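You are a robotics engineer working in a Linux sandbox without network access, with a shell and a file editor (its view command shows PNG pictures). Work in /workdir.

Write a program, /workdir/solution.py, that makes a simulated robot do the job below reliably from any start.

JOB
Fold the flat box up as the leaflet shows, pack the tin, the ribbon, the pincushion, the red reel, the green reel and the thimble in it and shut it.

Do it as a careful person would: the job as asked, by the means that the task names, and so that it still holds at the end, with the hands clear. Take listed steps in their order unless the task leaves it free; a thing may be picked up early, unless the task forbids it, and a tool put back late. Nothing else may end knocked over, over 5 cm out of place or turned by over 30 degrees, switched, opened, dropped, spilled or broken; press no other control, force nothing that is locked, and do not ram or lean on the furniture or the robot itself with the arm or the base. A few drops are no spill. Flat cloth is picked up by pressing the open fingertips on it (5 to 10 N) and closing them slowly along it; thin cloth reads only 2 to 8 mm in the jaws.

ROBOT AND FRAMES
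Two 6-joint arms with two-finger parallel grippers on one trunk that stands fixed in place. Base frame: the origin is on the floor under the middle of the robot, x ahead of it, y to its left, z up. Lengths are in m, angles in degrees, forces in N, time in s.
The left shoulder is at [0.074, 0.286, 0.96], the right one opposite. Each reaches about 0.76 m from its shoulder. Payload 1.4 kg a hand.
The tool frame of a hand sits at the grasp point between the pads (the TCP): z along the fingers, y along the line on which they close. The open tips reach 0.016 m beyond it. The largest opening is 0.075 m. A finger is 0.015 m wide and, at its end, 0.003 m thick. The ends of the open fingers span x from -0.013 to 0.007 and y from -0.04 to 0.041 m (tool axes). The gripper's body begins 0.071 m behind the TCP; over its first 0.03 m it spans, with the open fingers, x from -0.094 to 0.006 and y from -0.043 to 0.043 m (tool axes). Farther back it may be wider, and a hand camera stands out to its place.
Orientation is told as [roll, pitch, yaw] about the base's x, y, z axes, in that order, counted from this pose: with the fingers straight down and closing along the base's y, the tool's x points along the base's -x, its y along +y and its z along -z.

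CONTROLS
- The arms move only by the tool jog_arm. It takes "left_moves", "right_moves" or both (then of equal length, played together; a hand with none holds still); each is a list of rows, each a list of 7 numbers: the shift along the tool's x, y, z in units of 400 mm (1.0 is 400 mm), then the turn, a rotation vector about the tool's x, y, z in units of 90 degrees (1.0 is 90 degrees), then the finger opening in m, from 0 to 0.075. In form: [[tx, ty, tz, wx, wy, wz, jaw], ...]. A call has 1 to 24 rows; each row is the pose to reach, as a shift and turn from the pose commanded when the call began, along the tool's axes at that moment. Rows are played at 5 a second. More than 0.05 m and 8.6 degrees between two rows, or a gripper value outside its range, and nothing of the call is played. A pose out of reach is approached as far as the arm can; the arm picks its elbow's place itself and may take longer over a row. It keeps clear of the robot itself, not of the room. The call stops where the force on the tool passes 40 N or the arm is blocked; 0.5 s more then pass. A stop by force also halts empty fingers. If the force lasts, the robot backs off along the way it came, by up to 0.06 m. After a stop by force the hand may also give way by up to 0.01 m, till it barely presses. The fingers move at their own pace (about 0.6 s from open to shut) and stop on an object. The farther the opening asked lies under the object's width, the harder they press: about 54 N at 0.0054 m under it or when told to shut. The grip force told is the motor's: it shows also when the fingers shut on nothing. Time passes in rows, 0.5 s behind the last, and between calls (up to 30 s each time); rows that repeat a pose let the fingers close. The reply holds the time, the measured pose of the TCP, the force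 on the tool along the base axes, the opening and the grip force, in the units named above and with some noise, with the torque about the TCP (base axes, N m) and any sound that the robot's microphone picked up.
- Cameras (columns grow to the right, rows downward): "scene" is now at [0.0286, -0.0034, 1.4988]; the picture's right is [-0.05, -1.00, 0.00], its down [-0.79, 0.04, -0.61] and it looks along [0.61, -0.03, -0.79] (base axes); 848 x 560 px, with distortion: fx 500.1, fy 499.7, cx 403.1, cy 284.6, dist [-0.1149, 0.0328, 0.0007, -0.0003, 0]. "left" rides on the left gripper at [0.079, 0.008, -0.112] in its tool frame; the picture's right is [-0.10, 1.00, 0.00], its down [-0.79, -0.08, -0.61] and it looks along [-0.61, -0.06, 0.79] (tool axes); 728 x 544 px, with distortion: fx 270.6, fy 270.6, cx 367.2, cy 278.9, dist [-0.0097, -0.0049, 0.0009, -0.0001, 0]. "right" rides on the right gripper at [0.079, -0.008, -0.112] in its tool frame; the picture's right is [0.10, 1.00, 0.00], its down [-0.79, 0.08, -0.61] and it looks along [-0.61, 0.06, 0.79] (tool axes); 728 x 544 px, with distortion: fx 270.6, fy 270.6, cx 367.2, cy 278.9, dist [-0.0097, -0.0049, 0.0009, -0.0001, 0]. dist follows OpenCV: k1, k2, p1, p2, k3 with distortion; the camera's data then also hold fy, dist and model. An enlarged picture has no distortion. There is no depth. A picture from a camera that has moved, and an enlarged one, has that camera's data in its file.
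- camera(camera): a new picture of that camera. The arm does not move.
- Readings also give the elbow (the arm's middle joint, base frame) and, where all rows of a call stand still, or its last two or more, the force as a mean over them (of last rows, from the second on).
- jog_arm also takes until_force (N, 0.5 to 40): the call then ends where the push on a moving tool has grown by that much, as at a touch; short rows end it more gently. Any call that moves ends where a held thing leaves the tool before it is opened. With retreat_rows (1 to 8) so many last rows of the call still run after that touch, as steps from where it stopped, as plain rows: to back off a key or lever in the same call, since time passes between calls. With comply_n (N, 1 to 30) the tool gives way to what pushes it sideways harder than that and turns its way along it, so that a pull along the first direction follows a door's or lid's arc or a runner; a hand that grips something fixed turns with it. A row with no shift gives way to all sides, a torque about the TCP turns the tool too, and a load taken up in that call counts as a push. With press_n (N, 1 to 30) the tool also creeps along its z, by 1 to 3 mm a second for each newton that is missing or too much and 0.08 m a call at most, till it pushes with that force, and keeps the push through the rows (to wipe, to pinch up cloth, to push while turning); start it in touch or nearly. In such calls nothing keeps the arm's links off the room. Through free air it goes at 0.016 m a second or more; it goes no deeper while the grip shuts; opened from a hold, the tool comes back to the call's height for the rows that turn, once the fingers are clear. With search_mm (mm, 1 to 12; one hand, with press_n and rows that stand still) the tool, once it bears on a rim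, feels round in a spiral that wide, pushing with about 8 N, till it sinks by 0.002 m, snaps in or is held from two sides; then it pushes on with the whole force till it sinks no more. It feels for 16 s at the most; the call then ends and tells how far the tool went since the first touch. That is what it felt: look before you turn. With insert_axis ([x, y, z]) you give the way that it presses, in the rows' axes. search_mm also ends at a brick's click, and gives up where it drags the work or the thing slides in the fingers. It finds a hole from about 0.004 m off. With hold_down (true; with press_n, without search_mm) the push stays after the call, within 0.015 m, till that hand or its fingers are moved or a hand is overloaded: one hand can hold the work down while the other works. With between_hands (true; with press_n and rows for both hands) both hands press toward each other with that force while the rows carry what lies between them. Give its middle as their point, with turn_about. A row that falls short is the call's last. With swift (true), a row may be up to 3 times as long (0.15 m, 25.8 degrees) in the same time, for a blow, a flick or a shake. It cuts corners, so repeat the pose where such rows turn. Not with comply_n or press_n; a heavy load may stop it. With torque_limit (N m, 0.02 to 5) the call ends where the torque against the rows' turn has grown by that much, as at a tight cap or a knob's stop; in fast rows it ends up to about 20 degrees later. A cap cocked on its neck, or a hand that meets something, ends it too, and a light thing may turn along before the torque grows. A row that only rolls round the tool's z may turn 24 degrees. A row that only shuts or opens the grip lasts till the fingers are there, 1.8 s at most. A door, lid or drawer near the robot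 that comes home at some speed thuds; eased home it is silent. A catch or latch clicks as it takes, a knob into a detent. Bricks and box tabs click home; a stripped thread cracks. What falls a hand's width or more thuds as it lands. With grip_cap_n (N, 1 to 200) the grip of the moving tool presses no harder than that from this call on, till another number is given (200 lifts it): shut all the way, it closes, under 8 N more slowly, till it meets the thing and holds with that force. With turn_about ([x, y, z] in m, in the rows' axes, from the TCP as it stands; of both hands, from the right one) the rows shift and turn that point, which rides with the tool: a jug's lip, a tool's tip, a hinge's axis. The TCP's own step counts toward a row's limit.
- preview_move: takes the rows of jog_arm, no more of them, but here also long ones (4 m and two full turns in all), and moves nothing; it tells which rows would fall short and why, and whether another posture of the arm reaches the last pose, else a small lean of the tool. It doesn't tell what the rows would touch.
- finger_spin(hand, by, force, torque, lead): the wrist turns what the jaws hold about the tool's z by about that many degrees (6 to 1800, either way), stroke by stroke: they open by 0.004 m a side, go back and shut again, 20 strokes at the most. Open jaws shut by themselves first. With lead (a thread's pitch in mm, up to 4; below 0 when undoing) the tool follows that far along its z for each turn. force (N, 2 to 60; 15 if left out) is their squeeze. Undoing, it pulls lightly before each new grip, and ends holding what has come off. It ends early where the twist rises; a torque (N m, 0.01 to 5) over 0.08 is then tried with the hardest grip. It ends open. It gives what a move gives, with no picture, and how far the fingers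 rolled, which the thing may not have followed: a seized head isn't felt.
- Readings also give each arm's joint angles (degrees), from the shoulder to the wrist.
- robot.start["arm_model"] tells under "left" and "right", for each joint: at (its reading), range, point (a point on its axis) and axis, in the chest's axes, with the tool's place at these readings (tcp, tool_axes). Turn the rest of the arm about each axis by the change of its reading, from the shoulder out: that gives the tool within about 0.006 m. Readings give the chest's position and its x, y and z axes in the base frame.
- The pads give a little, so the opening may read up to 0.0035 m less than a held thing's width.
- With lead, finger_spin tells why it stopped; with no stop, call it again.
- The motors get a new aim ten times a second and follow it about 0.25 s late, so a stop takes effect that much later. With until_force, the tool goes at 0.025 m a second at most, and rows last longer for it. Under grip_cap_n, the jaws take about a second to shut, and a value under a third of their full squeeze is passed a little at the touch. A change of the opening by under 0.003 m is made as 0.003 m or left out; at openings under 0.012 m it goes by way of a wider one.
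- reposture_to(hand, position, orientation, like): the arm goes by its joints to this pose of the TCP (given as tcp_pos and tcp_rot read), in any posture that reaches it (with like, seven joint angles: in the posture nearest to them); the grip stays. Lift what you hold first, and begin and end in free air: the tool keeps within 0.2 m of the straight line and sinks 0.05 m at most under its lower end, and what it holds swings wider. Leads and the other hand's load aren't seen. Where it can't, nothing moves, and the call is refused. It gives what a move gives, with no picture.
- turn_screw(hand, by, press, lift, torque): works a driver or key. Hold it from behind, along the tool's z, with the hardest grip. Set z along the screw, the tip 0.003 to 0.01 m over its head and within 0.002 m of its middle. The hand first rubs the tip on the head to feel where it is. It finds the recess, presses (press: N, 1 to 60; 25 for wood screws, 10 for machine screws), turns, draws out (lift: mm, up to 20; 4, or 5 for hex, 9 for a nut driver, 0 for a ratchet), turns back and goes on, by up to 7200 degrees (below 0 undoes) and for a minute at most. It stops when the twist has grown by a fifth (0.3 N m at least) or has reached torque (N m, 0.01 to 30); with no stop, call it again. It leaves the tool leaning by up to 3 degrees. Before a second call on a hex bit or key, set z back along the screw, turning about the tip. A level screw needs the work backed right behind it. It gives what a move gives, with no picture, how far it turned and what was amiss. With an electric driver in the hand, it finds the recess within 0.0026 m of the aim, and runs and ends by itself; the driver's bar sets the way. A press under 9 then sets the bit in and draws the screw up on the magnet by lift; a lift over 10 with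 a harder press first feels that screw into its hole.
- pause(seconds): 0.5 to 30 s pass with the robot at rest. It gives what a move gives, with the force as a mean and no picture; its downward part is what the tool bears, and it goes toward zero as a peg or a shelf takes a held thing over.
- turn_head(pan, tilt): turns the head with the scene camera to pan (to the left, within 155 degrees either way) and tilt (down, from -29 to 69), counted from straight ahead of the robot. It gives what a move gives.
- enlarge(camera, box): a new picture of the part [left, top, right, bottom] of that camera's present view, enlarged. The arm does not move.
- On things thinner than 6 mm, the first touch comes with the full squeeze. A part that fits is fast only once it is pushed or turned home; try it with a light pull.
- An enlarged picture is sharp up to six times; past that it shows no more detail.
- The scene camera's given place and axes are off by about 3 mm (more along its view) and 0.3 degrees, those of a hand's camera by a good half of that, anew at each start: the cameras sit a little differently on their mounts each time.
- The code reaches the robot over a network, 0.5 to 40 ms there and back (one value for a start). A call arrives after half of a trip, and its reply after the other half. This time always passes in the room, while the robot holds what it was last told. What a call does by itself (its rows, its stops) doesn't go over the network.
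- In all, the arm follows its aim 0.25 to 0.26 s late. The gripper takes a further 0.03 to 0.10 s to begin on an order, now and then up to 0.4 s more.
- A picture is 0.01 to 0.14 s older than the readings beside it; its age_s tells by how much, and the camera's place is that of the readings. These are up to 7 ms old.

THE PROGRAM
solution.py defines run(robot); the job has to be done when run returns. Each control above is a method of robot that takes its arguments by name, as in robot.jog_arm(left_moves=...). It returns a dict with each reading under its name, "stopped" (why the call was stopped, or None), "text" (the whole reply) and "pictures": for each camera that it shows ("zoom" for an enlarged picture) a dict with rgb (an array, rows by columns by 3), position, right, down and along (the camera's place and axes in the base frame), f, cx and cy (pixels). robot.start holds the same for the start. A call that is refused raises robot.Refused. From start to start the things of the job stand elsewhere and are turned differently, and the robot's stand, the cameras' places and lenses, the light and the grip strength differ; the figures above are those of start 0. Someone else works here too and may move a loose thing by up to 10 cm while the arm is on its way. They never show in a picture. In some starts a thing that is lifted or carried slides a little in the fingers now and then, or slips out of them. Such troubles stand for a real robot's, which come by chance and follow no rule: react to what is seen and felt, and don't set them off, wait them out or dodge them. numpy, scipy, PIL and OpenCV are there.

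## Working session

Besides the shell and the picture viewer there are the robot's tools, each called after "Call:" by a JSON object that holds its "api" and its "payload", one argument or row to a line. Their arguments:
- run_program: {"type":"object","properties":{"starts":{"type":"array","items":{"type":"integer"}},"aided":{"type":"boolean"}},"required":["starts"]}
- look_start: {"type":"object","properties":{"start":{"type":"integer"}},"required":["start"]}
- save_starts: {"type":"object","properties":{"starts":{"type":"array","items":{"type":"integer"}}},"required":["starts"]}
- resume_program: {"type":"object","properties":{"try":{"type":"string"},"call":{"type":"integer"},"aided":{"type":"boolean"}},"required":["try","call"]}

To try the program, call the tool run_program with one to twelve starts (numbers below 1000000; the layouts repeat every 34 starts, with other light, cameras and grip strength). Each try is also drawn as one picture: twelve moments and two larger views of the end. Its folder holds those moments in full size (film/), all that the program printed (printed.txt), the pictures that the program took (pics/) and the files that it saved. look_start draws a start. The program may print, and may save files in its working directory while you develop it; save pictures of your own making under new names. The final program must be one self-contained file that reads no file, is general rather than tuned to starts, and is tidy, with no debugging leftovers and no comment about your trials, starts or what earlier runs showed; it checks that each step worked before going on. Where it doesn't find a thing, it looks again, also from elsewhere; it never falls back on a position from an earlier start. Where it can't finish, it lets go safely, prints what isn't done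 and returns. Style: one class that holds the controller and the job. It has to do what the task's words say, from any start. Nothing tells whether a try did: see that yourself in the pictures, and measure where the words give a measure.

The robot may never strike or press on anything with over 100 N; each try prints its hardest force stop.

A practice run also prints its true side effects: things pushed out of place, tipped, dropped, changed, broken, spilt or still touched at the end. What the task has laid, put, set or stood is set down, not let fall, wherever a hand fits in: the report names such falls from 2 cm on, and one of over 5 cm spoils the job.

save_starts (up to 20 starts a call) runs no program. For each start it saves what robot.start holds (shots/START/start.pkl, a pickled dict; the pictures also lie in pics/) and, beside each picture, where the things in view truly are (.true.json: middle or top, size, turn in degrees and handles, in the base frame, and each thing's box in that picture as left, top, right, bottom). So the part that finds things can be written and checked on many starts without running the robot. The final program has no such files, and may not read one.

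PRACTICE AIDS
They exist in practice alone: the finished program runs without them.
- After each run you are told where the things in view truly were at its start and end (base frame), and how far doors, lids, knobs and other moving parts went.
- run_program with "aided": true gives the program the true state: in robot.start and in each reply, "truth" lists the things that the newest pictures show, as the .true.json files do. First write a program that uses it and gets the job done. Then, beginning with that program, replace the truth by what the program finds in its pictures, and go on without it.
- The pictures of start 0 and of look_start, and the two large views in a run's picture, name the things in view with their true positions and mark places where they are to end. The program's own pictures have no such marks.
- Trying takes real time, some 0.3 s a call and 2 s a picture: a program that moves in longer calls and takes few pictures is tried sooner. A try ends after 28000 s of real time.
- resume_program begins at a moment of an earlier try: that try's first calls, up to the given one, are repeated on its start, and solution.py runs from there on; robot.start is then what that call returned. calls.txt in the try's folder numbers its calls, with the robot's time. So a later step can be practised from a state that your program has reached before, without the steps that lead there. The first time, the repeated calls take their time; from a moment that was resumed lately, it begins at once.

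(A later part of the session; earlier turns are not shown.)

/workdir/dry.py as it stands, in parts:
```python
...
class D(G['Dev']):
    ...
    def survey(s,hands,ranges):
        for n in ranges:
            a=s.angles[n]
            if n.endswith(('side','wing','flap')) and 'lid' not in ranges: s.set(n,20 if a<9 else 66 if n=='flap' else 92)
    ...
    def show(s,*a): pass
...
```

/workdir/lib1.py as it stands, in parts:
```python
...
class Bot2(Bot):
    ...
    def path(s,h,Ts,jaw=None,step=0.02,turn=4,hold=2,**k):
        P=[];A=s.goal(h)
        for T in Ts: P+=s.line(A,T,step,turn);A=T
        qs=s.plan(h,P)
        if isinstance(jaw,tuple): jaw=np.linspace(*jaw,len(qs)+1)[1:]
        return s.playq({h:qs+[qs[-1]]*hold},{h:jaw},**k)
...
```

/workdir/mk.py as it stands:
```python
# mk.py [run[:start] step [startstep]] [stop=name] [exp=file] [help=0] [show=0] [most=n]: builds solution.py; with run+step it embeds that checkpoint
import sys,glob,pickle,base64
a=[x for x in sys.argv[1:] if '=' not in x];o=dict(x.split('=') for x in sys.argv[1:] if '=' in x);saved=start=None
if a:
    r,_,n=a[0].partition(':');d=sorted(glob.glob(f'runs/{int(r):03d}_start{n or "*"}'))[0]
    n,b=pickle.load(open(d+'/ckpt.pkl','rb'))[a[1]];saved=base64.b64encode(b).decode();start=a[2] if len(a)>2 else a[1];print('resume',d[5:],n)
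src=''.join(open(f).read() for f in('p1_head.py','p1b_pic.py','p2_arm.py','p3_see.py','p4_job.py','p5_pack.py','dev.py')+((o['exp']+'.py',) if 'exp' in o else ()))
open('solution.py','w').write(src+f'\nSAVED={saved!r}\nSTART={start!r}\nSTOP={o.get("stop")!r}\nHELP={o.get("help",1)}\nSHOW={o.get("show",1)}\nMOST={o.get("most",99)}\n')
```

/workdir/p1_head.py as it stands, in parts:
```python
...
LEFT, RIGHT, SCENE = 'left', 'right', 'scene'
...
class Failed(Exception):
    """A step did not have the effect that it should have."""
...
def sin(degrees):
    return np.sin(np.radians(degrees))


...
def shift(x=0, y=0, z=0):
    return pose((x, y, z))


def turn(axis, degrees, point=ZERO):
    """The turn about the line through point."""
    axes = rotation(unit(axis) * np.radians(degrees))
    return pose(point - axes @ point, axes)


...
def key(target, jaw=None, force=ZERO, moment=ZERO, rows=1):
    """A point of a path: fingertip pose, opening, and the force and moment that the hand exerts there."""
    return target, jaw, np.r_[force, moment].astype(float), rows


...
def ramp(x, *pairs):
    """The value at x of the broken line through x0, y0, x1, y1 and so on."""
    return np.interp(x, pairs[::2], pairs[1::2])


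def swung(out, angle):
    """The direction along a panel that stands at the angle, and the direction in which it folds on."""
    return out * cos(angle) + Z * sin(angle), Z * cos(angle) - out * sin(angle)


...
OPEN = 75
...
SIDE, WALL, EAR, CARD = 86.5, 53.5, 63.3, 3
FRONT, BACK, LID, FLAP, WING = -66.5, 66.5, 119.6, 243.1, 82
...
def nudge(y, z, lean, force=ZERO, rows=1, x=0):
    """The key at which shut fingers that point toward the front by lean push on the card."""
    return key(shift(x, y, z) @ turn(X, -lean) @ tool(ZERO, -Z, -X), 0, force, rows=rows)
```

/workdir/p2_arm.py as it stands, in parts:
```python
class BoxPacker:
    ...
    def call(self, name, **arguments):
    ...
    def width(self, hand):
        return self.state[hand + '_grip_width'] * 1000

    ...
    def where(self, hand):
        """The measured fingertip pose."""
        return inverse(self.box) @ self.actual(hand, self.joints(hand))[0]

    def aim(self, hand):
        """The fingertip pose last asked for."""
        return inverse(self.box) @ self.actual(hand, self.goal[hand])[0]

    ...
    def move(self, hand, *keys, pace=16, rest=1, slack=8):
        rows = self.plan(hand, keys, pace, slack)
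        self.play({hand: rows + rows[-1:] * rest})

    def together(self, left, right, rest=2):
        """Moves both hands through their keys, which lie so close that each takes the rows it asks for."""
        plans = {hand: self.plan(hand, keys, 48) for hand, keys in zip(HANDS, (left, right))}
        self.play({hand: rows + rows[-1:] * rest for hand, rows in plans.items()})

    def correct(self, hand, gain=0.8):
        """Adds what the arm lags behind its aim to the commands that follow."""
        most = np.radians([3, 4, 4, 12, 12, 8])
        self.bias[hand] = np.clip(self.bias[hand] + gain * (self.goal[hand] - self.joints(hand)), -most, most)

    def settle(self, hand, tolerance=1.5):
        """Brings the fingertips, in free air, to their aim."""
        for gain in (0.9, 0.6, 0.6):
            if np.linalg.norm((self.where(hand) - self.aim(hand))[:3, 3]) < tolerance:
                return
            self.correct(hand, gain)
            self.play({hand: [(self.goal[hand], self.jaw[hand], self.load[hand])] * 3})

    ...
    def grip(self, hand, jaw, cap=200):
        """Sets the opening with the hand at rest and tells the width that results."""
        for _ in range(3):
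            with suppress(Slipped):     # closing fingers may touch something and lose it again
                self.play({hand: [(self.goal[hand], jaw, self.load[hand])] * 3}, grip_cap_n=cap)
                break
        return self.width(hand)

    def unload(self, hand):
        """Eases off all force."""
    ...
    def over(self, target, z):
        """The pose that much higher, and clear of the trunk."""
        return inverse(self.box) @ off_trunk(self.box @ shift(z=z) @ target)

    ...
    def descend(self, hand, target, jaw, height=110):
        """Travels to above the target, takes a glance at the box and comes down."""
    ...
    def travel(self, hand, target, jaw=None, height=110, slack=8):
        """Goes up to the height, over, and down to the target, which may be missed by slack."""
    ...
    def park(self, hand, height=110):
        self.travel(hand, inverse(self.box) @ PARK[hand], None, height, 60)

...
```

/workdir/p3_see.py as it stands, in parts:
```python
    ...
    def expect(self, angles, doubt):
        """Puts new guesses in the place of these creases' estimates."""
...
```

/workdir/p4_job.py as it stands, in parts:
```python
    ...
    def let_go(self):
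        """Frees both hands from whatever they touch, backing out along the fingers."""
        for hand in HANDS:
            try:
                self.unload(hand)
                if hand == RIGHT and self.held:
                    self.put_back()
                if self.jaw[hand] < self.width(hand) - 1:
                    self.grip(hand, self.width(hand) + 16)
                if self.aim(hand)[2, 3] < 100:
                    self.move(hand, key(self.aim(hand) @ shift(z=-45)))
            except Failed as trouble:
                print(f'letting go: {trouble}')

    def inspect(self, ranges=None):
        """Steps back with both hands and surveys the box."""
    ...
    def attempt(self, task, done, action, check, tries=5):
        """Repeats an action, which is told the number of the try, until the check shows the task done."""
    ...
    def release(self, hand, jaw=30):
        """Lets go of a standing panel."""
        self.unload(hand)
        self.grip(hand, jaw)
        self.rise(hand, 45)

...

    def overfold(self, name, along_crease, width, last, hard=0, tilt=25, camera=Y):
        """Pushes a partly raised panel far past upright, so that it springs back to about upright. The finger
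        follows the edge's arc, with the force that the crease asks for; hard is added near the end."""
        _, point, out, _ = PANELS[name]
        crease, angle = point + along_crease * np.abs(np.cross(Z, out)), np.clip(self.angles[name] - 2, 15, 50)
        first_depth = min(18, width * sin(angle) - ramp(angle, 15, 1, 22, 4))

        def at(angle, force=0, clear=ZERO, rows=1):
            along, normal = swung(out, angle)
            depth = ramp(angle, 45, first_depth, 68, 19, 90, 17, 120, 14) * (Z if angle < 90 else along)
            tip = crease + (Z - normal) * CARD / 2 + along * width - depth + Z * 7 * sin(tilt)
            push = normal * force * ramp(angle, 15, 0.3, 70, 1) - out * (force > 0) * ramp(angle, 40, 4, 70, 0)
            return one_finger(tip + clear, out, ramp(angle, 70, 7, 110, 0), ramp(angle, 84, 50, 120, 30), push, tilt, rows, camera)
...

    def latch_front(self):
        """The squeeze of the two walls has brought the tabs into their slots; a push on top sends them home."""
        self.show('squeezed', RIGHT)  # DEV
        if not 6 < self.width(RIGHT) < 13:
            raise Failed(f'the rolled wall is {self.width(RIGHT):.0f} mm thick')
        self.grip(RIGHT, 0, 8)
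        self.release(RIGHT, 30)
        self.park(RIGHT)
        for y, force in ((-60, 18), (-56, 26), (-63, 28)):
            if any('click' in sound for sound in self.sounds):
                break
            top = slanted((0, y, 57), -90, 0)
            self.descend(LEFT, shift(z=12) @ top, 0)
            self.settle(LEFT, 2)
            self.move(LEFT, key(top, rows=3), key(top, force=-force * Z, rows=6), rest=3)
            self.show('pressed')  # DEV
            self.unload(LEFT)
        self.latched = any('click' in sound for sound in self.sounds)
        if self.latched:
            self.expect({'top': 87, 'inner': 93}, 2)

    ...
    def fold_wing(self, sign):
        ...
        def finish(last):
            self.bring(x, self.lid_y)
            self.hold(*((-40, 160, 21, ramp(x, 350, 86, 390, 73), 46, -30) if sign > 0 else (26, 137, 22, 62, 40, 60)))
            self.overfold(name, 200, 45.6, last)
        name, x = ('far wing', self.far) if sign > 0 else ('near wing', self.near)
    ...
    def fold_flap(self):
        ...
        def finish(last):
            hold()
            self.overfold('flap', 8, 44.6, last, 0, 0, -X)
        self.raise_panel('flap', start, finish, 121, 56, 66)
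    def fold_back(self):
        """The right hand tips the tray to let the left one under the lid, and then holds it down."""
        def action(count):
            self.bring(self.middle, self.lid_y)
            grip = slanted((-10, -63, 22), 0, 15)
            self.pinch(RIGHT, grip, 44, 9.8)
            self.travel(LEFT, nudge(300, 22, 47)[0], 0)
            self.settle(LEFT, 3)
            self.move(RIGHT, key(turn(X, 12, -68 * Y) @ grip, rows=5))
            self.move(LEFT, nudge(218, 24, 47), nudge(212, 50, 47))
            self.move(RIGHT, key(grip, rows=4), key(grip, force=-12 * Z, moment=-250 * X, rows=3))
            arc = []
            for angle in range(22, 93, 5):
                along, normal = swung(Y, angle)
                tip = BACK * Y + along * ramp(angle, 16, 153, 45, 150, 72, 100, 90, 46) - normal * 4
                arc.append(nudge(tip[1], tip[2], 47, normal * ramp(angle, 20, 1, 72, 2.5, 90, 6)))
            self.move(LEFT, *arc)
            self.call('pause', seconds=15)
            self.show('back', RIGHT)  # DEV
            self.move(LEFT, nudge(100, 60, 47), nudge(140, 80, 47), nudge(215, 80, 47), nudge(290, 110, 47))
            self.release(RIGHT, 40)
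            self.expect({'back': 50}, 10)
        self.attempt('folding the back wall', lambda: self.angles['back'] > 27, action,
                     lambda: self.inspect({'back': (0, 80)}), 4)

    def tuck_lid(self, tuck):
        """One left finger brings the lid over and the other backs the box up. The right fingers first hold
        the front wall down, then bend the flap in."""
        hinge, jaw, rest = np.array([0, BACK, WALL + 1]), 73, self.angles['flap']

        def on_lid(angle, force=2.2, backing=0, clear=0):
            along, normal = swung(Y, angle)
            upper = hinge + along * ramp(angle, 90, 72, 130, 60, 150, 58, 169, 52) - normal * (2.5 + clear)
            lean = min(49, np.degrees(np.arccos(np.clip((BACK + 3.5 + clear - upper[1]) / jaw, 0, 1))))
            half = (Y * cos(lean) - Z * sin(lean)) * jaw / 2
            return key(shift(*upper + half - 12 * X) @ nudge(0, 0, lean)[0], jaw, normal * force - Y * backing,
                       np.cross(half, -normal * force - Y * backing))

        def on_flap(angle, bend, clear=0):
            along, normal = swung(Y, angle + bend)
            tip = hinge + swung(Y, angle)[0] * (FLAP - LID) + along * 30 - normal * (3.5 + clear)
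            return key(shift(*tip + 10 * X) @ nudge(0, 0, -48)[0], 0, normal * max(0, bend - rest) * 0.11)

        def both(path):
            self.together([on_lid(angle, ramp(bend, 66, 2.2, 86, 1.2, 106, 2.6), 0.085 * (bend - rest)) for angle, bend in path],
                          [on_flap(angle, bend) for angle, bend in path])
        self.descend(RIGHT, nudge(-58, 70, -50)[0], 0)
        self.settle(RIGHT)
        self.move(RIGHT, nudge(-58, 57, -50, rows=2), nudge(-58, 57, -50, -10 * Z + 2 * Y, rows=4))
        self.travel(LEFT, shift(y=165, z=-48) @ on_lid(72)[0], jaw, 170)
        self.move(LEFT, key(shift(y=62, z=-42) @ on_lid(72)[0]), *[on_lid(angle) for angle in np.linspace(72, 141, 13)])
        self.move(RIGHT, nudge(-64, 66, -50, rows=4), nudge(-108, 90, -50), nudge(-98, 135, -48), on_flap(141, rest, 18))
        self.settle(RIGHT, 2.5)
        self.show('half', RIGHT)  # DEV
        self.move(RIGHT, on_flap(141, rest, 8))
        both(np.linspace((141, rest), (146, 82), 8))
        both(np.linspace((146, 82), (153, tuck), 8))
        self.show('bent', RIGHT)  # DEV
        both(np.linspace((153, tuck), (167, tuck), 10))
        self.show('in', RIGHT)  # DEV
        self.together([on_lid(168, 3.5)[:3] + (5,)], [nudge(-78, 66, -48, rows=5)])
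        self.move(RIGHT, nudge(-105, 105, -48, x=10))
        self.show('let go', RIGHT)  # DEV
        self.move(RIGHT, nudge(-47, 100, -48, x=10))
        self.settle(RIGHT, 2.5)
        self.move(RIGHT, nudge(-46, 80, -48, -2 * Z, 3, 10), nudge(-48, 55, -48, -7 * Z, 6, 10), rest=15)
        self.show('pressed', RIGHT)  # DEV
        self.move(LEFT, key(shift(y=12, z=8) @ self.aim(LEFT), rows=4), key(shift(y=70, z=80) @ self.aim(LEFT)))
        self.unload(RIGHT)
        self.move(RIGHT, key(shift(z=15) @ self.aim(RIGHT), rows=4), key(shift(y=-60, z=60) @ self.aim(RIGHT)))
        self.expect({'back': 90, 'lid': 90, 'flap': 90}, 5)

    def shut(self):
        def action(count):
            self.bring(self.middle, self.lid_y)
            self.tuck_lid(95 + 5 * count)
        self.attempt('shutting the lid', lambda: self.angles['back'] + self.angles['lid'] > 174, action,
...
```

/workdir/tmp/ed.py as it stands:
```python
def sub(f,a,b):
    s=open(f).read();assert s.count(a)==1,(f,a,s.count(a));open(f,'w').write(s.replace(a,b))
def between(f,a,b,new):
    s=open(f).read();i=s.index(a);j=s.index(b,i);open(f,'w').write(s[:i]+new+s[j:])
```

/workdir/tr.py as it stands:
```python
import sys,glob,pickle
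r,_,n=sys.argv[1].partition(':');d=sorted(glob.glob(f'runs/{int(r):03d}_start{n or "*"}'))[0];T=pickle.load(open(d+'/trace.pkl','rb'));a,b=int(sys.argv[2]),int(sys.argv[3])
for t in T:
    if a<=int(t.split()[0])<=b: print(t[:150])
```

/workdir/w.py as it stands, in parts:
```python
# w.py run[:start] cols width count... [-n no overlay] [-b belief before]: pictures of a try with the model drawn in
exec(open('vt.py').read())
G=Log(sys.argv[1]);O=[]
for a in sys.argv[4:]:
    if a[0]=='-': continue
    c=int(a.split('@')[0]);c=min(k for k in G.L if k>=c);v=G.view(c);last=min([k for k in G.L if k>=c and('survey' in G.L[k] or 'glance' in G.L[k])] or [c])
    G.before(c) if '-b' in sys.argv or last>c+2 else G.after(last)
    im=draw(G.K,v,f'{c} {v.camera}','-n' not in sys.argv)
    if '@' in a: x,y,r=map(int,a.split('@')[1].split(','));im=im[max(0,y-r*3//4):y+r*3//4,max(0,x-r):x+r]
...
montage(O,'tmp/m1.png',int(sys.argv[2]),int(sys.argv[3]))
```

View /workdir/tmp/m1.png

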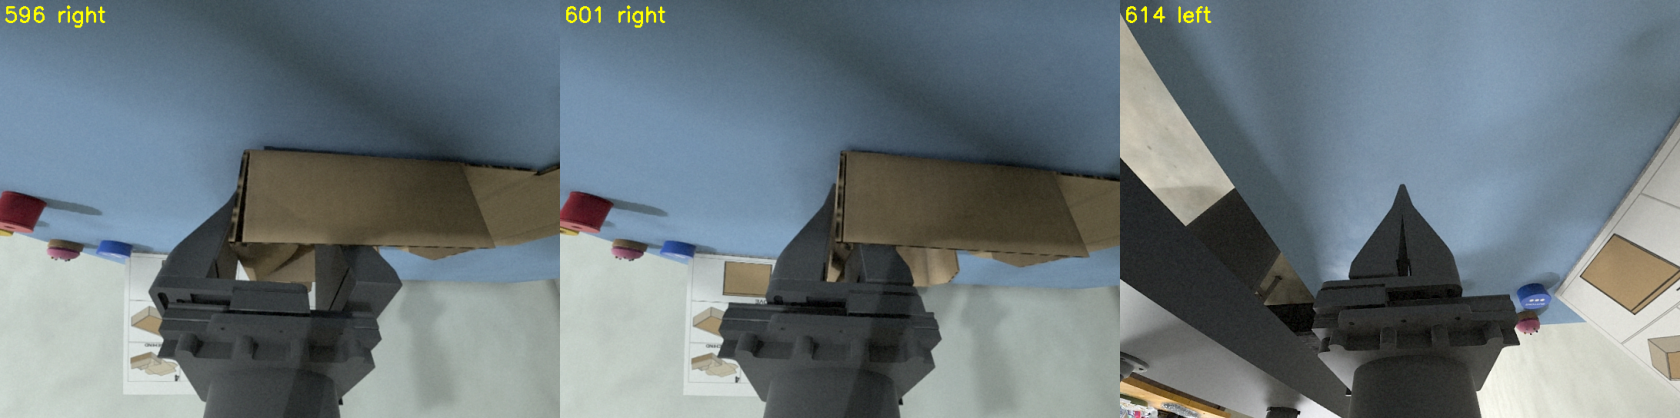

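```bash
cd /workdir && python3 tr.py 70:83 1120 1146 | cut -c1-110; echo; grep -h " back r" runs/06[69]*/dev.txt runs/070*/dev.txt | cut -c1-130; grep -A1 -h " back r" runs/06[69]*/dev.txt runs/070*/dev.txt | grep " S (" | cut -c1-130; for s in 83 76 75 70 74; do echo $s; grep -A3 -E "^ > folding the near (wing|side) " runs/070_start$s/dev.txt >/dev/null; sed -n '/^# n[ew]/,/^# [ef]/p' runs/070_start$s/dev.txt | grep "upright\| over l" | cut -c1-100; done; python3 w.py 70:83 4 460 1141 1156 1157 1158
```

```text
1121 j r(-12,-63,19.2) e(-2,-0,-3) w8.5 f(-0,-1,3) q[48 47 84 34 98 51]
1123 j l(-4,299,40.9) e(-4,-1,-3) w0.0 f(0,0,2) q[-32 62 70 78 53 -42]
1125 j l(-6,299,17.5) e(-6,-1,-4) w0.0 f(-5,-5,2) q[-32 65 70 76 53 -42]
1127 j l(-2,298,18.2) e(-2,-2,-4) w0.0 f(-0,-1,-0) q[-32 65 70 75 52 -39]
1129 j l(-1,298,18.6) e(-1,-2,-3) w0.0 f(-1,-0,-2) q[-32 65 70 75 52 -39]
1131 j l(-1,299,18.9) e(-1,-1,-3) w0.0 f(1,0,-2) q[-32 65 70 75 52 -40]
1133 j r(-12,-69,21.2) e(-2,-1,-1) w8.5 f(3,5,-0) q[44 40 99 18 89 49]
1135 j l(3,219,53.3) e(3,7,3) w0.0 f(4,4,-2) q[-22 50 89 61 47 -28]
1137 j r(-15,-63,16.1) e(-5,-0,-6) w8.5 f(1,1,14) q[48 48 84 34 97 51]
1139 j l(3,59,65.0) e(3,-10,19) w0.0 f(1,4,3) q[ 0 40 106 32 39  3]
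1140 p 
1143 j l(6,292,118.4) e(6,2,8) w0.0 f(-5,-5,1) q[-31 52 70 85 50 -39]
1145 j r(-7,-63,25.8) e(3,0,4) w8.5 f(-0,-2,-2) q[48 47 83 35 98 51]

   1218 back r(-11,-67,18.5) e(-1,-4,-3) w8.5 f(-0,-1,16) inn=94 top=86 bac=90 box(-2,-1,1 y0 t0)
   1149 back r(-13,-69,19.2) e(-3,-6,-3) w8.8 f(0,1,15) bac=90 top=88 inn=93 box(-0,-4,1 y-1 t0)
   1046 back r(-15,-69,17.3) e(-5,-6,-5) w8.6 f(0,-2,14) bac=90 inn=93 top=88 box(-4,-4,1 y-0 t0)
   1030 back r(-12,-68,18.9) e(-2,-5,-3) w8.7 f(1,-0,16) bac=90 top=87 box(-1,-2,1 y-0 t0)
   1194 back r(-10,-67,20.2) e(-0,-4,-2) w8.6 f(-1,-2,15) top=87 bac=90 box(0,-3,1 y-0 t0)
   1061 back r(-13,-67,17.9) e(-3,-4,-4) w8.6 f(1,1,15) bac=90 top=87 box(-0,-2,1 y-1 t0)
   955 back r(-12,-69,19.3) e(-2,-6,-3) w8.5 f(-1,-2,15) bac=90 top=88 box(-1,-4,2 y-1 t0)
   1223 back r(-14,-70,20.0) e(-4,-7,-2) w8.6 f(-1,-2,16) bac=90 top=84 box(-1,-6,1 y-1 t0)
   1050 back r(-12,-67,19.6) e(-2,-4,-2) w8.7 f(0,-0,16) bac=90 top=86 box(-1,-4,1 y-0 t0)
   1141 back r(-16,-71,15.9) e(-6,-8,-6) w8.5 f(0,0,15) lid=119 bac=31 top=87 box(-2,-6,1 y-0 t0)
  1235 S (382,106,-5.4) off(-2,2,1 y0.4) top=74/86 inn=105/94 bac=45/nan c [0, 0, 0]
  1164 S (388,107,-1.5) off(-1,1,1 y-0.5) top=74/87?? inn=105/93?? bac=45/nan c [0, 0, 0]
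  1063 S (435,58,0.0) off(-1,2,1 y-0.0) top=74/87?? inn=105/92?? bac=44/nan c [0, 0, 0]
  1047 S (381,109,0.7) off(-2,2,1 y0.3) top=79/86 bac=44/nan c [0, 0, 0]
  1211 S (390,104,-0.3) off(-1,1,1 y0.3) top=78/86 bac=45/nan c [0, 0, 0]
  1078 S (396,98,-0.2) off(-2,3,1 y0.2) top=81/87 bac=45/nan c [0, 0, 0]
  972 S (394,97,0.7) off(-1,3,1 y0.3) top=79/87 bac=45/nan c [0, 0, 0]
  1240 S (403,97,-0.8) off(-1,2,1 y-0.2) top=78/84 bac=45/nan c [0, 0, 0]
  1067 S (404,106,-0.2) off(-2,2,1 y0.2) bac=43/nan c [0, 0, 0]
  1158 S (401,107,0.6) off(-2,-4,2 y-0.6) top=81/86 bac=70/nan lid=1/69?? nw=104/98 c [14, 0, 0]
83
   291 upright l(-66,27,42.6) e(-3,-1,0) w44.5 f(-8,-0,-2) ns=90 box(-2,0,1 y-0 t0)
   305 over l(-38,29,29.3) e(1,1,3) w30.4 f(-10,-1,10) nbe=-38 ns=150 box(-2,0,1 y-0 t0)
   885 upright l(-62,201,35.7) e(-3,1,1) w44.5 f(-8,0,-1) nw=90 box(-2,1,2 y-0 t0)
   899 over l(-25,203,22.7) e(14,3,5) w30.1 f(-1,-0,0) nw=77 box(-2,1,2 y-0 t0)
   941 upright l(-40,200,43.4) e(19,0,9) w44.4 f(-5,0,2) nw=127 box(-2,0,2 y-0 t0)
   955 over l(-28,200,23.7) e(10,0,6) w29.8 f(-4,0,2) nw=164 box(-2,0,2 y-0 t0)
76
   259 upright l(-66,28,46.0) e(-3,-0,4) w44.4 f(-8,-2,-1) ns=90 box(-2,1,1 y0 t0)
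   273 over l(-34,29,31.7) e(5,1,5) w29.4 f(-10,-3,9) nbe=-36 ns=149 nfe=-36 box(-1,1,1 y-1 t0)
   842 upright l(-62,202,36.7) e(-3,2,2) w44.4 f(-7,-1,-1) nw=90 box(-2,-0,2 y-0 t0)
   856 over l(-25,205,22.7) e(13,5,5) w28.8 f(-2,-0,0) nw=78 box(-2,-0,2 y-0 t0)
   900 upright l(-44,202,40.7) e(15,2,6) w44.1 f(-6,-0,1) nw=121 box(-1,1,2 y-0 t0)
   914 over l(-32,203,22.3) e(7,3,4) w30.3 f(-4,-0,3) nw=161 box(-1,1,2 y-0 t0)
75
   390 upright l(-65,28,44.0) e(-2,-0,1) w44.6 f(-8,-1,-2) ns=91 box(-1,1,2 y-0 t0)
   404 over l(-33,30,28.4) e(6,2,2) w29.5 f(-9,-1,8) nbe=-53 ns=154 nfe=-53 box(-1,1,1 y-0 t0)
   1073 upright l(-62,201,38.2) e(-3,1,4) w43.7 f(-9,-0,-1) nw=91 box(-1,1,2 y-0 t0)
   1087 over l(-26,203,20.5) e(12,3,2) w30.6 f(-2,0,3) nw=167 box(-1,1,2 y-0 t0)
70
   323 upright l(-65,27,44.0) e(-3,-1,2) w43.7 f(-7,-0,-2) ns=91 box(-0,1,1 y0 t0)
   337 over l(-35,30,31.3) e(3,2,5) w29.6 f(-9,-0,10) nbe=-31 ns=148 nfe=-31 box(-0,1,1 y0 t0)
   907 upright l(-62,202,35.9) e(-3,2,1) w44.1 f(-7,-1,-0) nw=90 box(-1,1,2 y0 t0)
   921 over l(-30,203,17.2) e(8,3,-1) w31.6 f(-4,0,4) nw=169 box(-2,1,2 y0 t0)
74
   261 upright l(-66,26,42.4) e(-3,-2,-0) w43.7 f(-9,-1,-3) ns=90 box(-0,1,1 y-0 t0)
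   275 over l(-37,28,29.3) e(2,-0,3) w30.7 f(-11,-2,10) nbe=-30 ns=147 nfe=-30 box(-0,1,1 y-0 t0)
   803 upright l(-61,200,34.9) e(-2,0,0) w44.5 f(-8,-1,-1) nw=90 box(-1,-0,2 y-1 t0)
   817 over l(-28,203,19.2) e(11,3,1) w31.5 f(-4,-1,1) nw=166 box(-1,-0,2 y-1 t0)
```

View /workdir/tmp/m1.png

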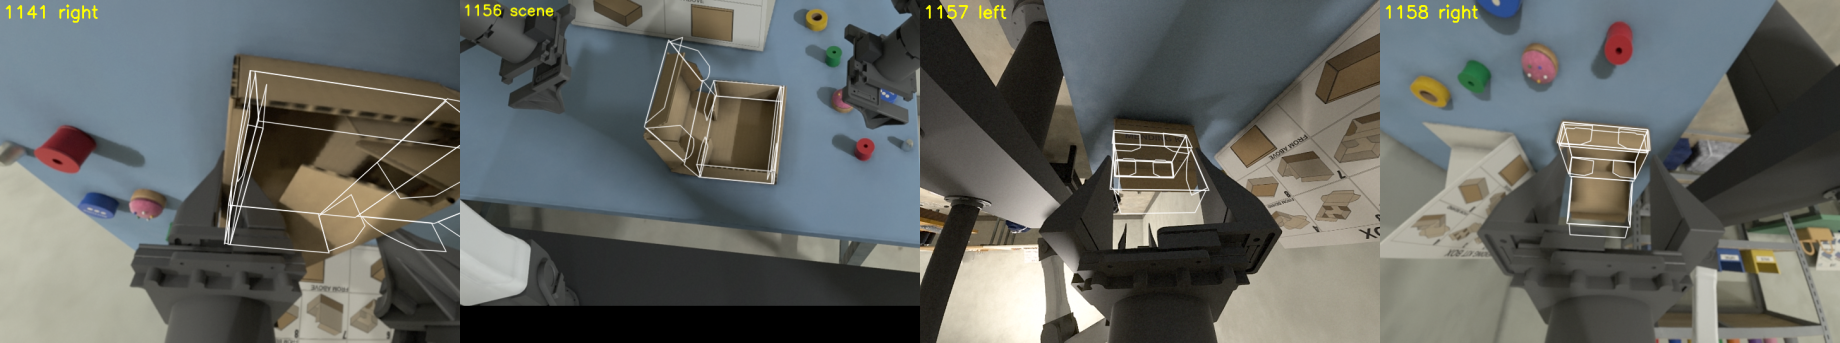

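```bash
cd /workdir && for a in "83 884 897" "76 841 852" "70 906 917" "75 1072 1083"; do set -- $a; echo $1; python3 tr.py 70:$1 $2 $3 | cut -c1-100; done; for s in 75 76 70 74; do echo $s; n=$(grep -m1 " half r" runs/070_start$s/dev.txt | awk '{print $1}'); python3 tr.py 70:$s $((n+1)) $((n+13)) | sed 's/ q\[[^]]*\]//g' | cut -c1-130; done
```

```text
83
884 j l(-62,201,35.7) e(-3,1,1) w44.5 f(-8,0,-1) q[ -8 18 133 31 66 -96]
887 j l(-61,201,34.6) e(-6,1,1) w35.2 f(-8,0,-1) q[ -8 21 129 36 66 -96]
889 j l(-54,201,32.0) e(-6,1,2) w30.6 f(-8,1,0) q[ -8 22 127 35 66 -96]
891 j l(-10,206,31.8) e(33,6,7) w30.1 f(-3,-0,2) q[ -8 24 125 29 66 -96]
893 j l(-15,205,22.7) e(24,5,5) w30.1 f(-5,0,-0) q[ -8 26 124 29 66 -96]
895 j l(-25,204,22.6) e(14,4,4) w30.1 f(-3,1,0) q[ -8 26 124 31 66 -96]
897 j l(-25,203,22.6) e(14,3,4) w30.1 f(-2,0,1) q[ -8 26 124 31 66 -96]
76
841 j l(-62,202,36.7) e(-3,2,2) w44.4 f(-7,-1,-1) q[ -9  19 131  33  65 -100]
844 j l(-59,202,35.3) e(-4,2,2) w34.5 f(-8,0,-1) q[ -8 22 127 37 66 -99]
846 j l(-53,202,33.3) e(-5,2,3) w29.4 f(-7,-1,3) q[ -8 23 126 37 66 -99]
848 j l(-31,204,29.5) e(12,4,4) w29.1 f(-5,-0,2) q[ -8 25 124 33 66 -99]
850 j l(-15,207,22.9) e(23,7,5) w28.8 f(-3,0,1) q[ -8 27 123 30 66 -99]
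852 j l(-20,205,22.8) e(19,5,5) w28.8 f(-2,1,0) q[ -8 27 123 31 66 -99]
70
906 j l(-62,202,35.9) e(-3,2,1) w44.1 f(-7,-1,-0) q[ -9 16 134 31 66 -97]
909 j l(-59,201,34.2) e(-4,1,1) w35.1 f(-8,-2,-1) q[ -8 19 131 34 66 -97]
911 j l(-53,202,31.6) e(-4,2,1) w31.6 f(-8,-0,2) q[ -8 21 129 34 66 -96]
913 j l(-45,202,25.9) e(-2,2,1) w31.6 f(-7,-1,2) q[ -8 23 128 33 66 -96]
915 j l(-41,202,18.6) e(-3,2,0) w31.6 f(-6,-1,4) q[ -8 25 127 32 66 -96]
917 j l(-39,202,17.6) e(-0,2,-1) w31.6 f(-6,0,4) q[ -8 25 127 31 66 -96]
75
1072 j l(-62,201,38.2) e(-3,1,4) w43.7 f(-9,-0,-1) q[ -7 18 131 32 66 -99]
1075 j l(-60,201,36.7) e(-5,1,3) w34.4 f(-8,-0,-0) q[ -7 21 127 36 66 -99]
1077 j l(-52,201,33.7) e(-3,1,3) w30.8 f(-9,-0,2) q[ -7 22 126 35 66 -99]
1079 j l(-44,201,27.8) e(-1,1,3) w30.6 f(-7,-2,2) q[ -7 24 125 34 66 -99]
1081 j l(-40,202,20.5) e(-1,2,2) w30.6 f(-6,-0,3) q[ -7 26 124 33 66 -99]
1083 j l(-29,203,20.2) e(9,3,2) w30.6 f(-6,-1,4) q[ -7 27 124 31 66 -99]
75
1534 j r(6,-63,124.9) e(-4,-2,-1) w0.0 f(-2,-2,0)
1536 j l(-15,43,64.2) e(-3,-2,1) w75.0 f(5,3,1) r(8,-61,103.7) e(-2,-2,0) w0.0 f(-0,-1,2)
1538 j l(-16,41,58.4) e(-4,-2,1) w75.0 f(2,3,3) r(8,-59,82.9) e(-2,-1,-1) w0.0 f(0,-2,3)
1541 j l(-16,41,53.2) e(-4,-2,9) w75.0 f(-1,4,8) r(6,-61,59.8) e(-4,0,7) w0.0 f(-2,-4,6)
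1544 j l(-16,42,51.6) e(-4,-1,8) w75.0 f(-2,2,11) r(-6,-79,63.2) e(-6,-1,-3) w0.0 f(3,3,-2)
76
1383 j r(7,-66,125.7) e(-3,-5,-2) w0.0 f(1,-1,1)
1385 j l(-14,44,58.9) e(-2,-1,-4) w75.0 f(2,2,-2) r(7,-64,101.4) e(-3,-5,-2) w0.0 f(0,-2,3)
1387 j l(-13,40,54.2) e(-1,-3,-3) w75.0 f(-2,1,1) r(7,-62,80.7) e(-3,-4,-3) w0.0 f(1,-2,3)
1390 j l(-14,39,52.9) e(-2,-4,9) w75.0 f(-3,5,11) r(10,-67,58.8) e(-0,-6,6) w0.0 f(-0,-7,7)
1393 j l(-14,41,44.7) e(-2,-2,1) w75.0 f(-2,1,8) r(-3,-87,53.9) e(-3,-9,-12) w0.0 f(4,-0,-4)
70
1408 j r(10,-63,126.2) e(-0,-1,-0) w0.0 f(-2,-2,2)
1410 j l(-24,40,65.2) e(-12,-5,2) w74.5 f(3,3,0) r(10,-61,104.7) e(0,-2,1) w0.0 f(0,-1,3)
1412 j l(-25,38,60.0) e(-13,-5,2) w74.5 f(0,5,2) r(10,-59,84.2) e(-0,-1,0) w0.0 f(1,-4,3)
1415 j l(-25,38,49.6) e(-13,-5,5) w74.9 f(-0,3,6) r(9,-58,56.9) e(-1,3,4) w0.0 f(1,-2,3)
1418 j l(-26,39,43.1) e(-14,-3,-0) w74.5 f(-0,0,4) r(-5,-77,62.5) e(-5,1,-3) w0.0 f(4,3,-2)
74
1318 j r(10,-63,127.5) e(-0,-2,1) w0.0 f(-2,-1,1)
1320 j l(-16,43,62.9) e(-4,-2,-0) w75.0 f(4,2,-1) r(10,-60,104.5) e(0,-1,1) w0.0 f(0,-1,3)
1322 j l(-16,41,57.2) e(-4,-2,-0) w75.0 f(2,3,3) r(10,-58,84.6) e(-0,-0,1) w0.0 f(-0,-3,2)
1325 j l(-16,41,43.9) e(-4,-1,-0) w75.0 f(-2,2,4) r(10,-59,58.6) e(-0,3,6) w0.0 f(0,-3,4)
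1328 j l(-16,43,39.9) e(-4,0,-3) w75.0 f(1,-0,5) r(-3,-77,63.2) e(-3,1,-3) w0.0 f(5,2,-3)
```

```bash
cd /workdir && python3 w.py 70:75 3 600 1539 1542 1547 1558 1639 1651 -n
```

```text
(no output)
```

View /workdir/tmp/m1.png

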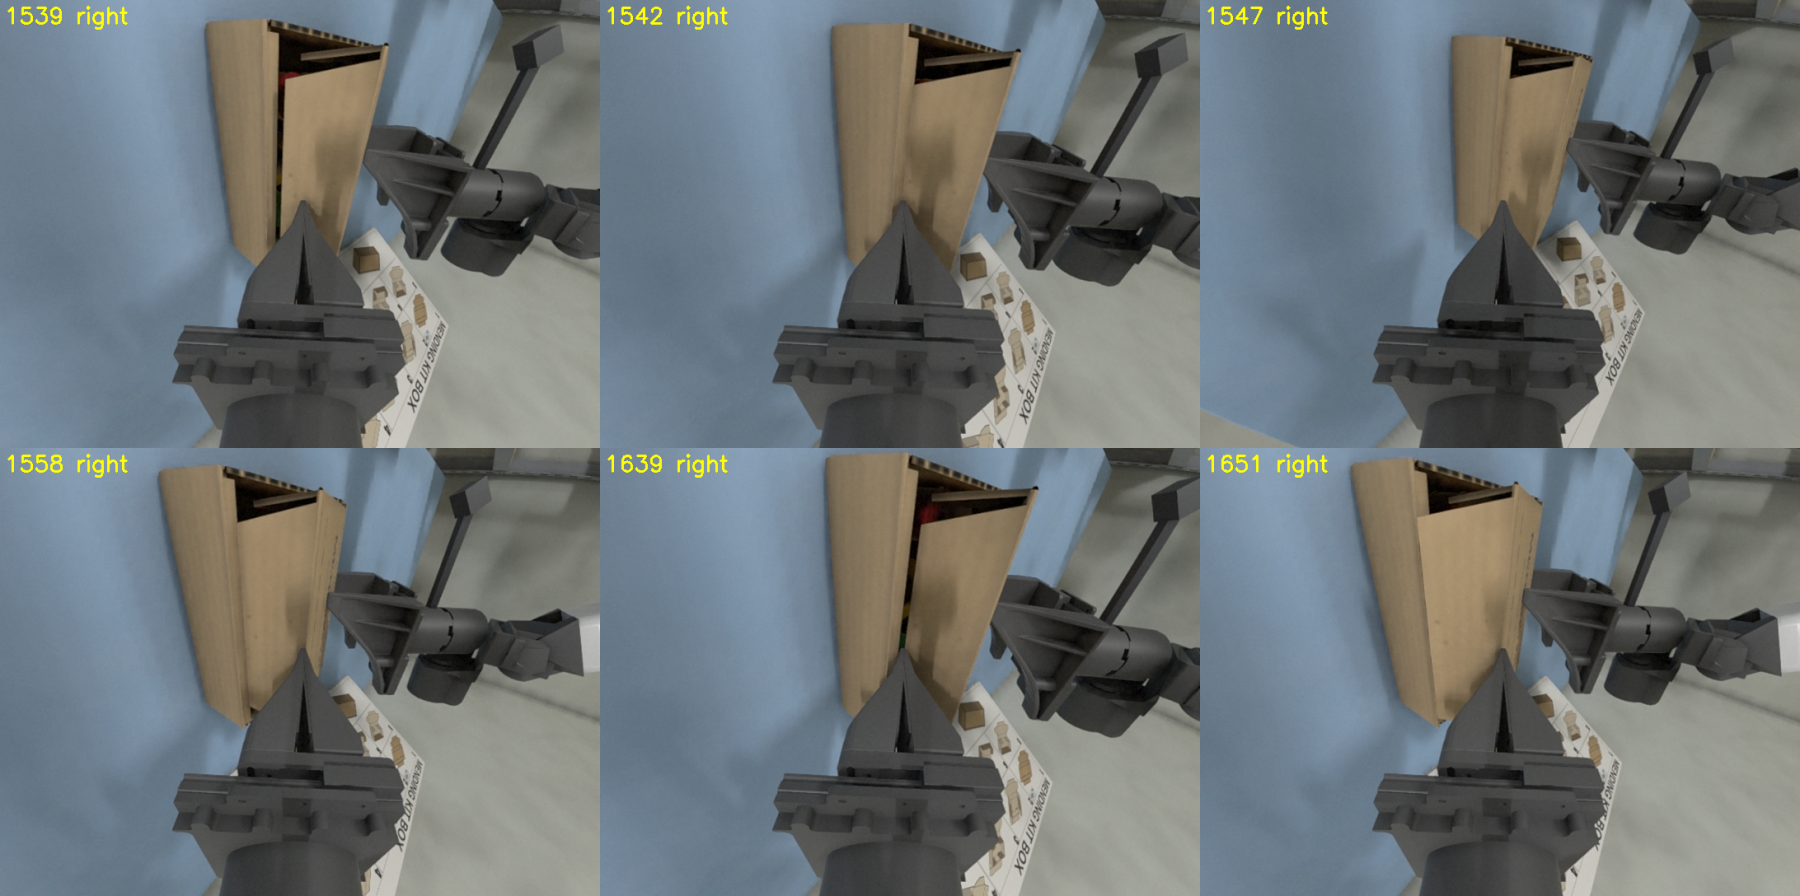

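```bash
cd /workdir && cat > tmp/e.py <<'E'
import sys;sys.path.insert(0,'tmp')
from ed import *
f='p4_job.py'
sub(f,"def overfold(self, name, along_crease, width, last, hard=0, tilt=25, camera=Y):","def overfold(self, name, along_crease, width, last, hard=0, dip=0, tilt=25, camera=Y):")
sub(f,'''follows the edge's arc, with the force that the crease asks for; hard is added near the end."""''','''follows the edge's arc, with the force that the crease asks for; hard is added near the end. Just past
        upright it keeps lower by dip, so as not to slide off a narrow panel."""''')
sub(f,'''            depth = ramp(angle, 45, first_depth, 68, 19, 90, 17, 120, 14) * (Z if angle < 90 else along)
            tip = crease + (Z - normal) * CARD / 2 + along * width - depth + Z * 7 * sin(tilt)
''','''            depth = ramp(angle, 45, first_depth, 68, 19, 90, 17, 120, 14) + ramp(angle, 75, 0, 110, dip, 135, dip, 157, 0)
            tip = crease + (Z - normal) * CARD / 2 + along * width - depth * (Z if angle < 90 else along) + Z * 7 * sin(tilt)
''')
sub(f,"self.overfold(name, 200, 45.6, last)","self.overfold(name, 200, 45.6, last, dip=7)")
sub(f,"self.overfold('flap', 8, 44.6, last, 0, 0, -X)","self.overfold('flap', 8, 44.6, last, tilt=0, camera=-X)")
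sub(f,"self.move(hand, key(self.aim(hand) @ shift(z=-45)))","self.move(hand, key(self.over(self.aim(hand) @ shift(z=-45), 0)), slack=25)")
between(f,'    def latch_front(','        for y, force in ((-60, 18)','''    def latch_front(self):
        """The right fingers, which squeeze the two walls, slide down them and so draw the tabs into their slots.
        Where that brings no click, the left ones push on top."""
        self.show('squeezed', RIGHT)  # DEV
        if not 6 < self.width(RIGHT) < 13:
            raise Failed(f'the rolled wall is {self.width(RIGHT):.0f} mm thick')
        self.grip(RIGHT, 0, 8)
        with suppress(Slipped):
            self.move(RIGHT, key(shift(z=-4) @ self.aim(RIGHT), force=-20 * Z, rows=6), rest=3)
        self.show('drawn', RIGHT)  # DEV
        self.move(RIGHT, key(self.where(RIGHT), rows=3))
        self.release(RIGHT, OPEN)
        self.park(RIGHT)
        self.survey((), {'front': (42, 93)})
        if self.angles['front'] < 80:
            raise Failed('the front wall sprang back')
''')
between(f,"            self.travel(LEFT, nudge(300, 22, 47)[0], 0)","            self.call('pause', seconds=15)",'''            self.travel(LEFT, nudge(300, 22, 47, x=-45)[0], 0)
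            self.settle(LEFT, 3)
            self.move(RIGHT, key(turn(X, 12, -68 * Y) @ grip, rows=5))
            self.move(LEFT, nudge(218, 24, 47, x=-45), nudge(212, 50, 47, x=-45))
            self.move(RIGHT, key(grip, rows=4), key(grip, force=-12 * Z, moment=-250 * X, rows=3))
            self.move(LEFT, *[under(angle, 152, -45) for angle in range(22, 59, 6)], under(64, 102, 40))
            self.show('slid', RIGHT)  # DEV
            self.move(LEFT, under(76, 76, -5), under(84, 52, -45), under(90, 46, -20))
''')
sub(f,'''        """The right hand tips the tray to let the left one under the lid, and then holds it down."""
''','''        """The right hand tips the tray to let the left one under the lid, and then holds it down. The left
        fingers slide toward the back wall in a zigzag, so that their friction does not buckle the lid's crease."""
        def under(angle, radius, x):
            along, normal = swung(Y, angle)
            _, y, z = BACK * Y + along * radius - normal * 4
            return nudge(y, z, 47, normal * ramp(angle, 20, 1, 72, 2.5, 90, 6), x=x)

''')
sub(f,'''            self.expect({'back': 50}, 10)
        self.attempt('folding the back wall', lambda: self.angles['back'] > 27, action,
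                     lambda: self.inspect({'back': (0, 80)}), 4)
''','''            self.expect({'back': 50}, 10)

        def check():
            self.inspect({'back': (0, 80)})
            if self.angles['back'] > 58:
                self.expect({'back': 10}, 10)
                self.inspect({'lid': (0, 100), 'back': (0, 80)})
        self.attempt('folding the back wall', lambda: self.angles['back'] > 27, action, check, 4)
''')
between(f,"        both(np.linspace((141, rest), (146, 82), 8))","        self.together([on_lid(168, 3.5)",'''        both(np.linspace((141, rest), (144, 86), 7))
        both(np.linspace((144, 86), (148, tuck), 7))
        self.correct(RIGHT)
        both(np.linspace((148, tuck), (154, tuck), 5))
        self.show('bent', RIGHT)  # DEV
        self.correct(RIGHT)
        both(np.linspace((154, tuck), (166, tuck - 4), 9))
        self.show('in', RIGHT)  # DEV
        if self.where(RIGHT)[1, 3] < FRONT + 4:
            self.move(RIGHT, nudge(-105, 105, -48, x=10))
            return back_off()
''')
between(f,"        self.move(LEFT, key(shift(y=12, z=8) @ self.aim(LEFT), rows=4)","        self.expect({'back': 90, 'lid': 90",'''        self.move(LEFT, key(shift(y=6, z=10) @ self.aim(LEFT), rows=4))
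        self.unload(RIGHT)
        self.move(RIGHT, key(shift(z=15) @ self.aim(RIGHT), rows=4), key(shift(y=-60, z=60) @ self.aim(RIGHT)))
        back_off()
''')
sub(f,'''        self.descend(RIGHT, nudge(-58, 70, -50)[0], 0)
''','''
        def back_off():
            self.move(LEFT, *[on_lid(angle, 0, 0, 6) for angle in np.linspace(155, 72, 10)], key(shift(y=90, z=-20) @ on_lid(72)[0]))
        self.descend(RIGHT, nudge(-58, 70, -50)[0], 0)
''')
sub(f,"self.tuck_lid(95 + 5 * count)","self.tuck_lid(min(113, 107 + 3 * count))")
E
python3 tmp/e.py; python3 mk.py help=0 most=6; (python3 dry.py 1 jx=-12 -q & python3 dry.py 14 jx=12 -q; wait) 2>&1 | cut -c1-300; grep -B6 -A6 "instead of the thimble" runs/070_start74/dev.txt | cut -c1-150; python3 mk.py 70:76 shut help=0 most=2
```

```text
  pack   !! cplate 2@764r28[ 180 -301  851]:pick<stow
  shut   !! card -33@954l:together<both
end done box2 box3 | 0 troubles, 984 calls 39 s
  front  !! cplate -1@420r28[176 132 783]:latch_front<succeeds
  fw     !! cplate 1@472r28[179  38 794]:descend<pinch
  pack   !! cplate 3@790r28[ 179 -191  859]:pick<stow
  shut   !! card -33@926l:together<both
end done | 0 troubles, 956 calls 41 s
  1221 S (392,99,0.8) off(-1,0,1 y0.2) c [0]
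  1224 things thi[ 3 -3] in:gre[ 48 -28  17]
 > packing the thimble 0 1224
   way thimble [ 329. -198.] (30, 0) 0 jaw 48 room 12 head 21
   seen [-5.5 -1.4]
   1240 picked r(-51,-288,18.6) e(14,6,6) w0.0 f(0,-0,1) top=87 box(-1,0,1 y0 t0)
!! packing the thimble: the fingers hold 0 mm instead of the thimble
   restate r(-52,-291,17.9) e(1,0,0) w0.0 f(1,0,4)
!! letting go: the arm was stopped: right hand would fall short: row 3, 4 (row 3: the arm would meet the robot's body; short by 0.015 m and 0.0 degree
  1247 S (393,99,0.8) off(-2,0,1 y0.2) c [0]
  1250 things thi[ 3 -3] in:gre[ 48 -28  17]
 > packing the thimble 1 1250
   way thimble [ 327. -201.] (30, 0) 0 jaw 48 room 11 head 20
resume 070_start76 1353
```

```bash
cd /workdir && python3 - <<'E'
import sys;sys.path.insert(0,'tmp')
from ed import *
sub('p4_job.py','''        with suppress(Slipped):
            self.move(RIGHT, key(shift(z=-4)''','''        with suppress(Failed):
            self.move(RIGHT, key(shift(z=-4)''')
E
python3 tr.py 70:74 1225 1241 | cut -c1-100; python3 tr.py 70:74 1251 1268 | cut -c1-100; python3 mk.py 70:76 shut help=0 most=2
```

```text
1226 j r(-78,-307,74.8) e(-5,-2,-5) w47.8 f(0,-0,2) q[ 19 -3 149  7 90 -2]
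1228 j r(-78,-308,50.0) e(-5,-3,-6) w47.8 f(1,-1,2) q[ 19  3 151 -1 90 -1]
1231 j r(-74,-299,8.3) e(-9,-5,-5) w47.8 f(-2,-1,8) q[ 21 16 151 -14 91  0]
1233 j r(-74,-298,8.5) e(-9,-4,-4) w47.8 f(-6,-3,5) q[ 21 16 151 -14 91  0]
1235 j r(-73,-298,8.6) e(-8,-4,-4) w47.8 f(-4,-2,5) q[ 21 16 151 -14 91  0]
1237 j r(-53,-291,17.4) e(12,3,4) w47.8 f(-2,-1,0) q[ 21 16 151 -18 91  0]
1239 j r(-51,-288,18.6) e(14,6,6) w0.0 f(0,-0,1) q[ 22 16 151 -19 91  0]
1252 j r(-78,-309,75.4) e(-5,-2,-5) w47.8 f(0,-1,2) q[ 19 -3 149  7 90 -2]
1254 j r(-79,-309,51.3) e(-6,-2,-5) w47.8 f(1,-1,3) q[ 19  2 151 -1 90 -1]
1257 j r(-72,-299,9.3) e(-5,-2,-4) w47.8 f(0,-1,3) q[ 21 16 152 -16 91  0]
1259 j r(-72,-298,9.4) e(-5,-2,-4) w47.8 f(-1,-1,0) q[ 21 16 152 -16 91  0]
1261 j r(-71,-297,10.1) e(-3,-1,-3) w47.8 f(-2,-1,-1) q[ 21 16 152 -16 91  0]
1263 j r(-66,-295,12.6) e(2,1,-0) w47.8 f(-0,-1,-2) q[ 21 16 151 -16 91  0]
1265 j r(-65,-295,12.8) e(2,1,-0) w17.5 f(0,-1,-1) q[ 21 16 151 -16 91  0]
1268 j r(-57,-293,63.2) e(10,3,10) w17.5 f(-0,-0,-2) q[ 21  3 148 -2 91  0]
resume 070_start76 1353
```

Call:
{"api": "resume_program", "payload": {
  "try": "070_start76",
  "call": 1353,
  "aided": true
}}

```text
start 76: the program ran to its end; ended at 1452 s after 83 calls; force stops 0; side effects: none; picture: runs/071_start76/film.png
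truly, at the start (base frame, m): flat box middle [0.423, 0.067, 0.741], turned 0.0 degrees; tin middle [0.371, -0.24, 0.75], turned -156.0 degrees; flat box inside top [0.423, 0.069, 0.743], turned 0.0 degrees; ribbon middle [0.275, -0.219, 0.75], turned 103.0 degrees; pincushion middle [0.476, -0.302, 0.754], turned 110.0 degrees; red reel middle [0.57, -0.18, 0.755], turned 156.0 degrees; green reel middle [0.472, -0.18, 0.755], turned 93.0 degrees; thimble middle [0.299, -0.292, 0.751], turned 72.0 degrees; flat box left front ear middle [0.31, -0.026, 0.741], turned to -0.0 degrees (shut 90.0, open 0.0); flat box left side middle [0.31, 0.067, 0.741], turned to -0.0 degrees (shut 90.0, open 0.0); flat box front wall middle [0.423, -0.026, 0.741], turned to -0.0 degrees (shut 90.0, open 0.0); flat box wall top middle [0.424, -0.056, 0.741], turned to -0.0 degrees (shut 90.0, open 0.0); flat box left back ear middle [0.309, 0.159, 0.741], turned to 0.0 degrees (shut 90.0, open 0.0); flat box inner wall middle [0.424, -0.085, 0.741], turned to -0.0 degrees (shut 90.0, open 0.0); flat box back wall middle [0.422, 0.161, 0.741], turned to -0.0 degrees (shut 90.0, open 0.0); flat box left lid wing middle [0.32, 0.251, 0.741], turned to 0.0 degrees (shut 90.0, open 0.0)
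truly, at the end (base frame, m): flat box middle [0.388, 0.095, 0.741], turned 1.0 degrees; flat box inside top [0.388, 0.096, 0.743], turned 1.0 degrees; flat box back wall middle [0.387, 0.162, 0.768], turned to 87.8 degrees (shut 90.0, open 0.0); taped thread box middle [0.01, 0.796, 0.917], turned 0.0 degrees; taped thread box middle [0.01, 0.796, 0.954], turned 2.0 degrees; flat box left lid wing middle [0.307, 0.099, 0.772], turned to 94.8 degrees (shut 90.0, open 0.0); flat box lid middle [0.388, 0.102, 0.791], turned to 95.2 degrees (shut 90.0, open 0.0); flat box left side middle [0.301, 0.094, 0.768], turned to 89.8 degrees (shut 90.0, open 0.0)
truly, parts that move: flat box left front ear turns from 90 (shut) to 0 (open) degrees: -0 at the start, -36.4 to 155.9 on the way, 89.6 at the end; flat box left side turns from 90 (shut) to 0 (open) degrees: -0 at the start, -0 to 149 on the way, 89.8 at the end; flat box front wall turns from 90 (shut) to 0 (open) degrees: -0 at the start, -4.9 to 90.5 on the way, 89.5 at the end; flat box wall top turns from 90 (shut) to 0 (open) degrees: -0 at the start, -0.1 to 96.6 on the way, 85.8 at the end; flat box left back ear turns from 90 (shut) to 0 (open) degrees: 0 at the start, -36.4 to 157.8 on the way, 89.7 at the end; flat box inner wall turns from 90 (shut) to 0 (open) degrees: -0 at the start, -0 to 107.4 on the way, 93.4 at the end; flat box back wall turns from 90 (shut) to 0 (open) degrees: -0 at the start, -0.9 to 90.5 on the way, 87.8 at the end; flat box left lid wing turns from 90 (shut) to 0 (open) degrees: 0 at the start, 0 to 163.5 on the way, 94.8 at the end
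end done | 0 troubles, 1436 calls 153 s
```

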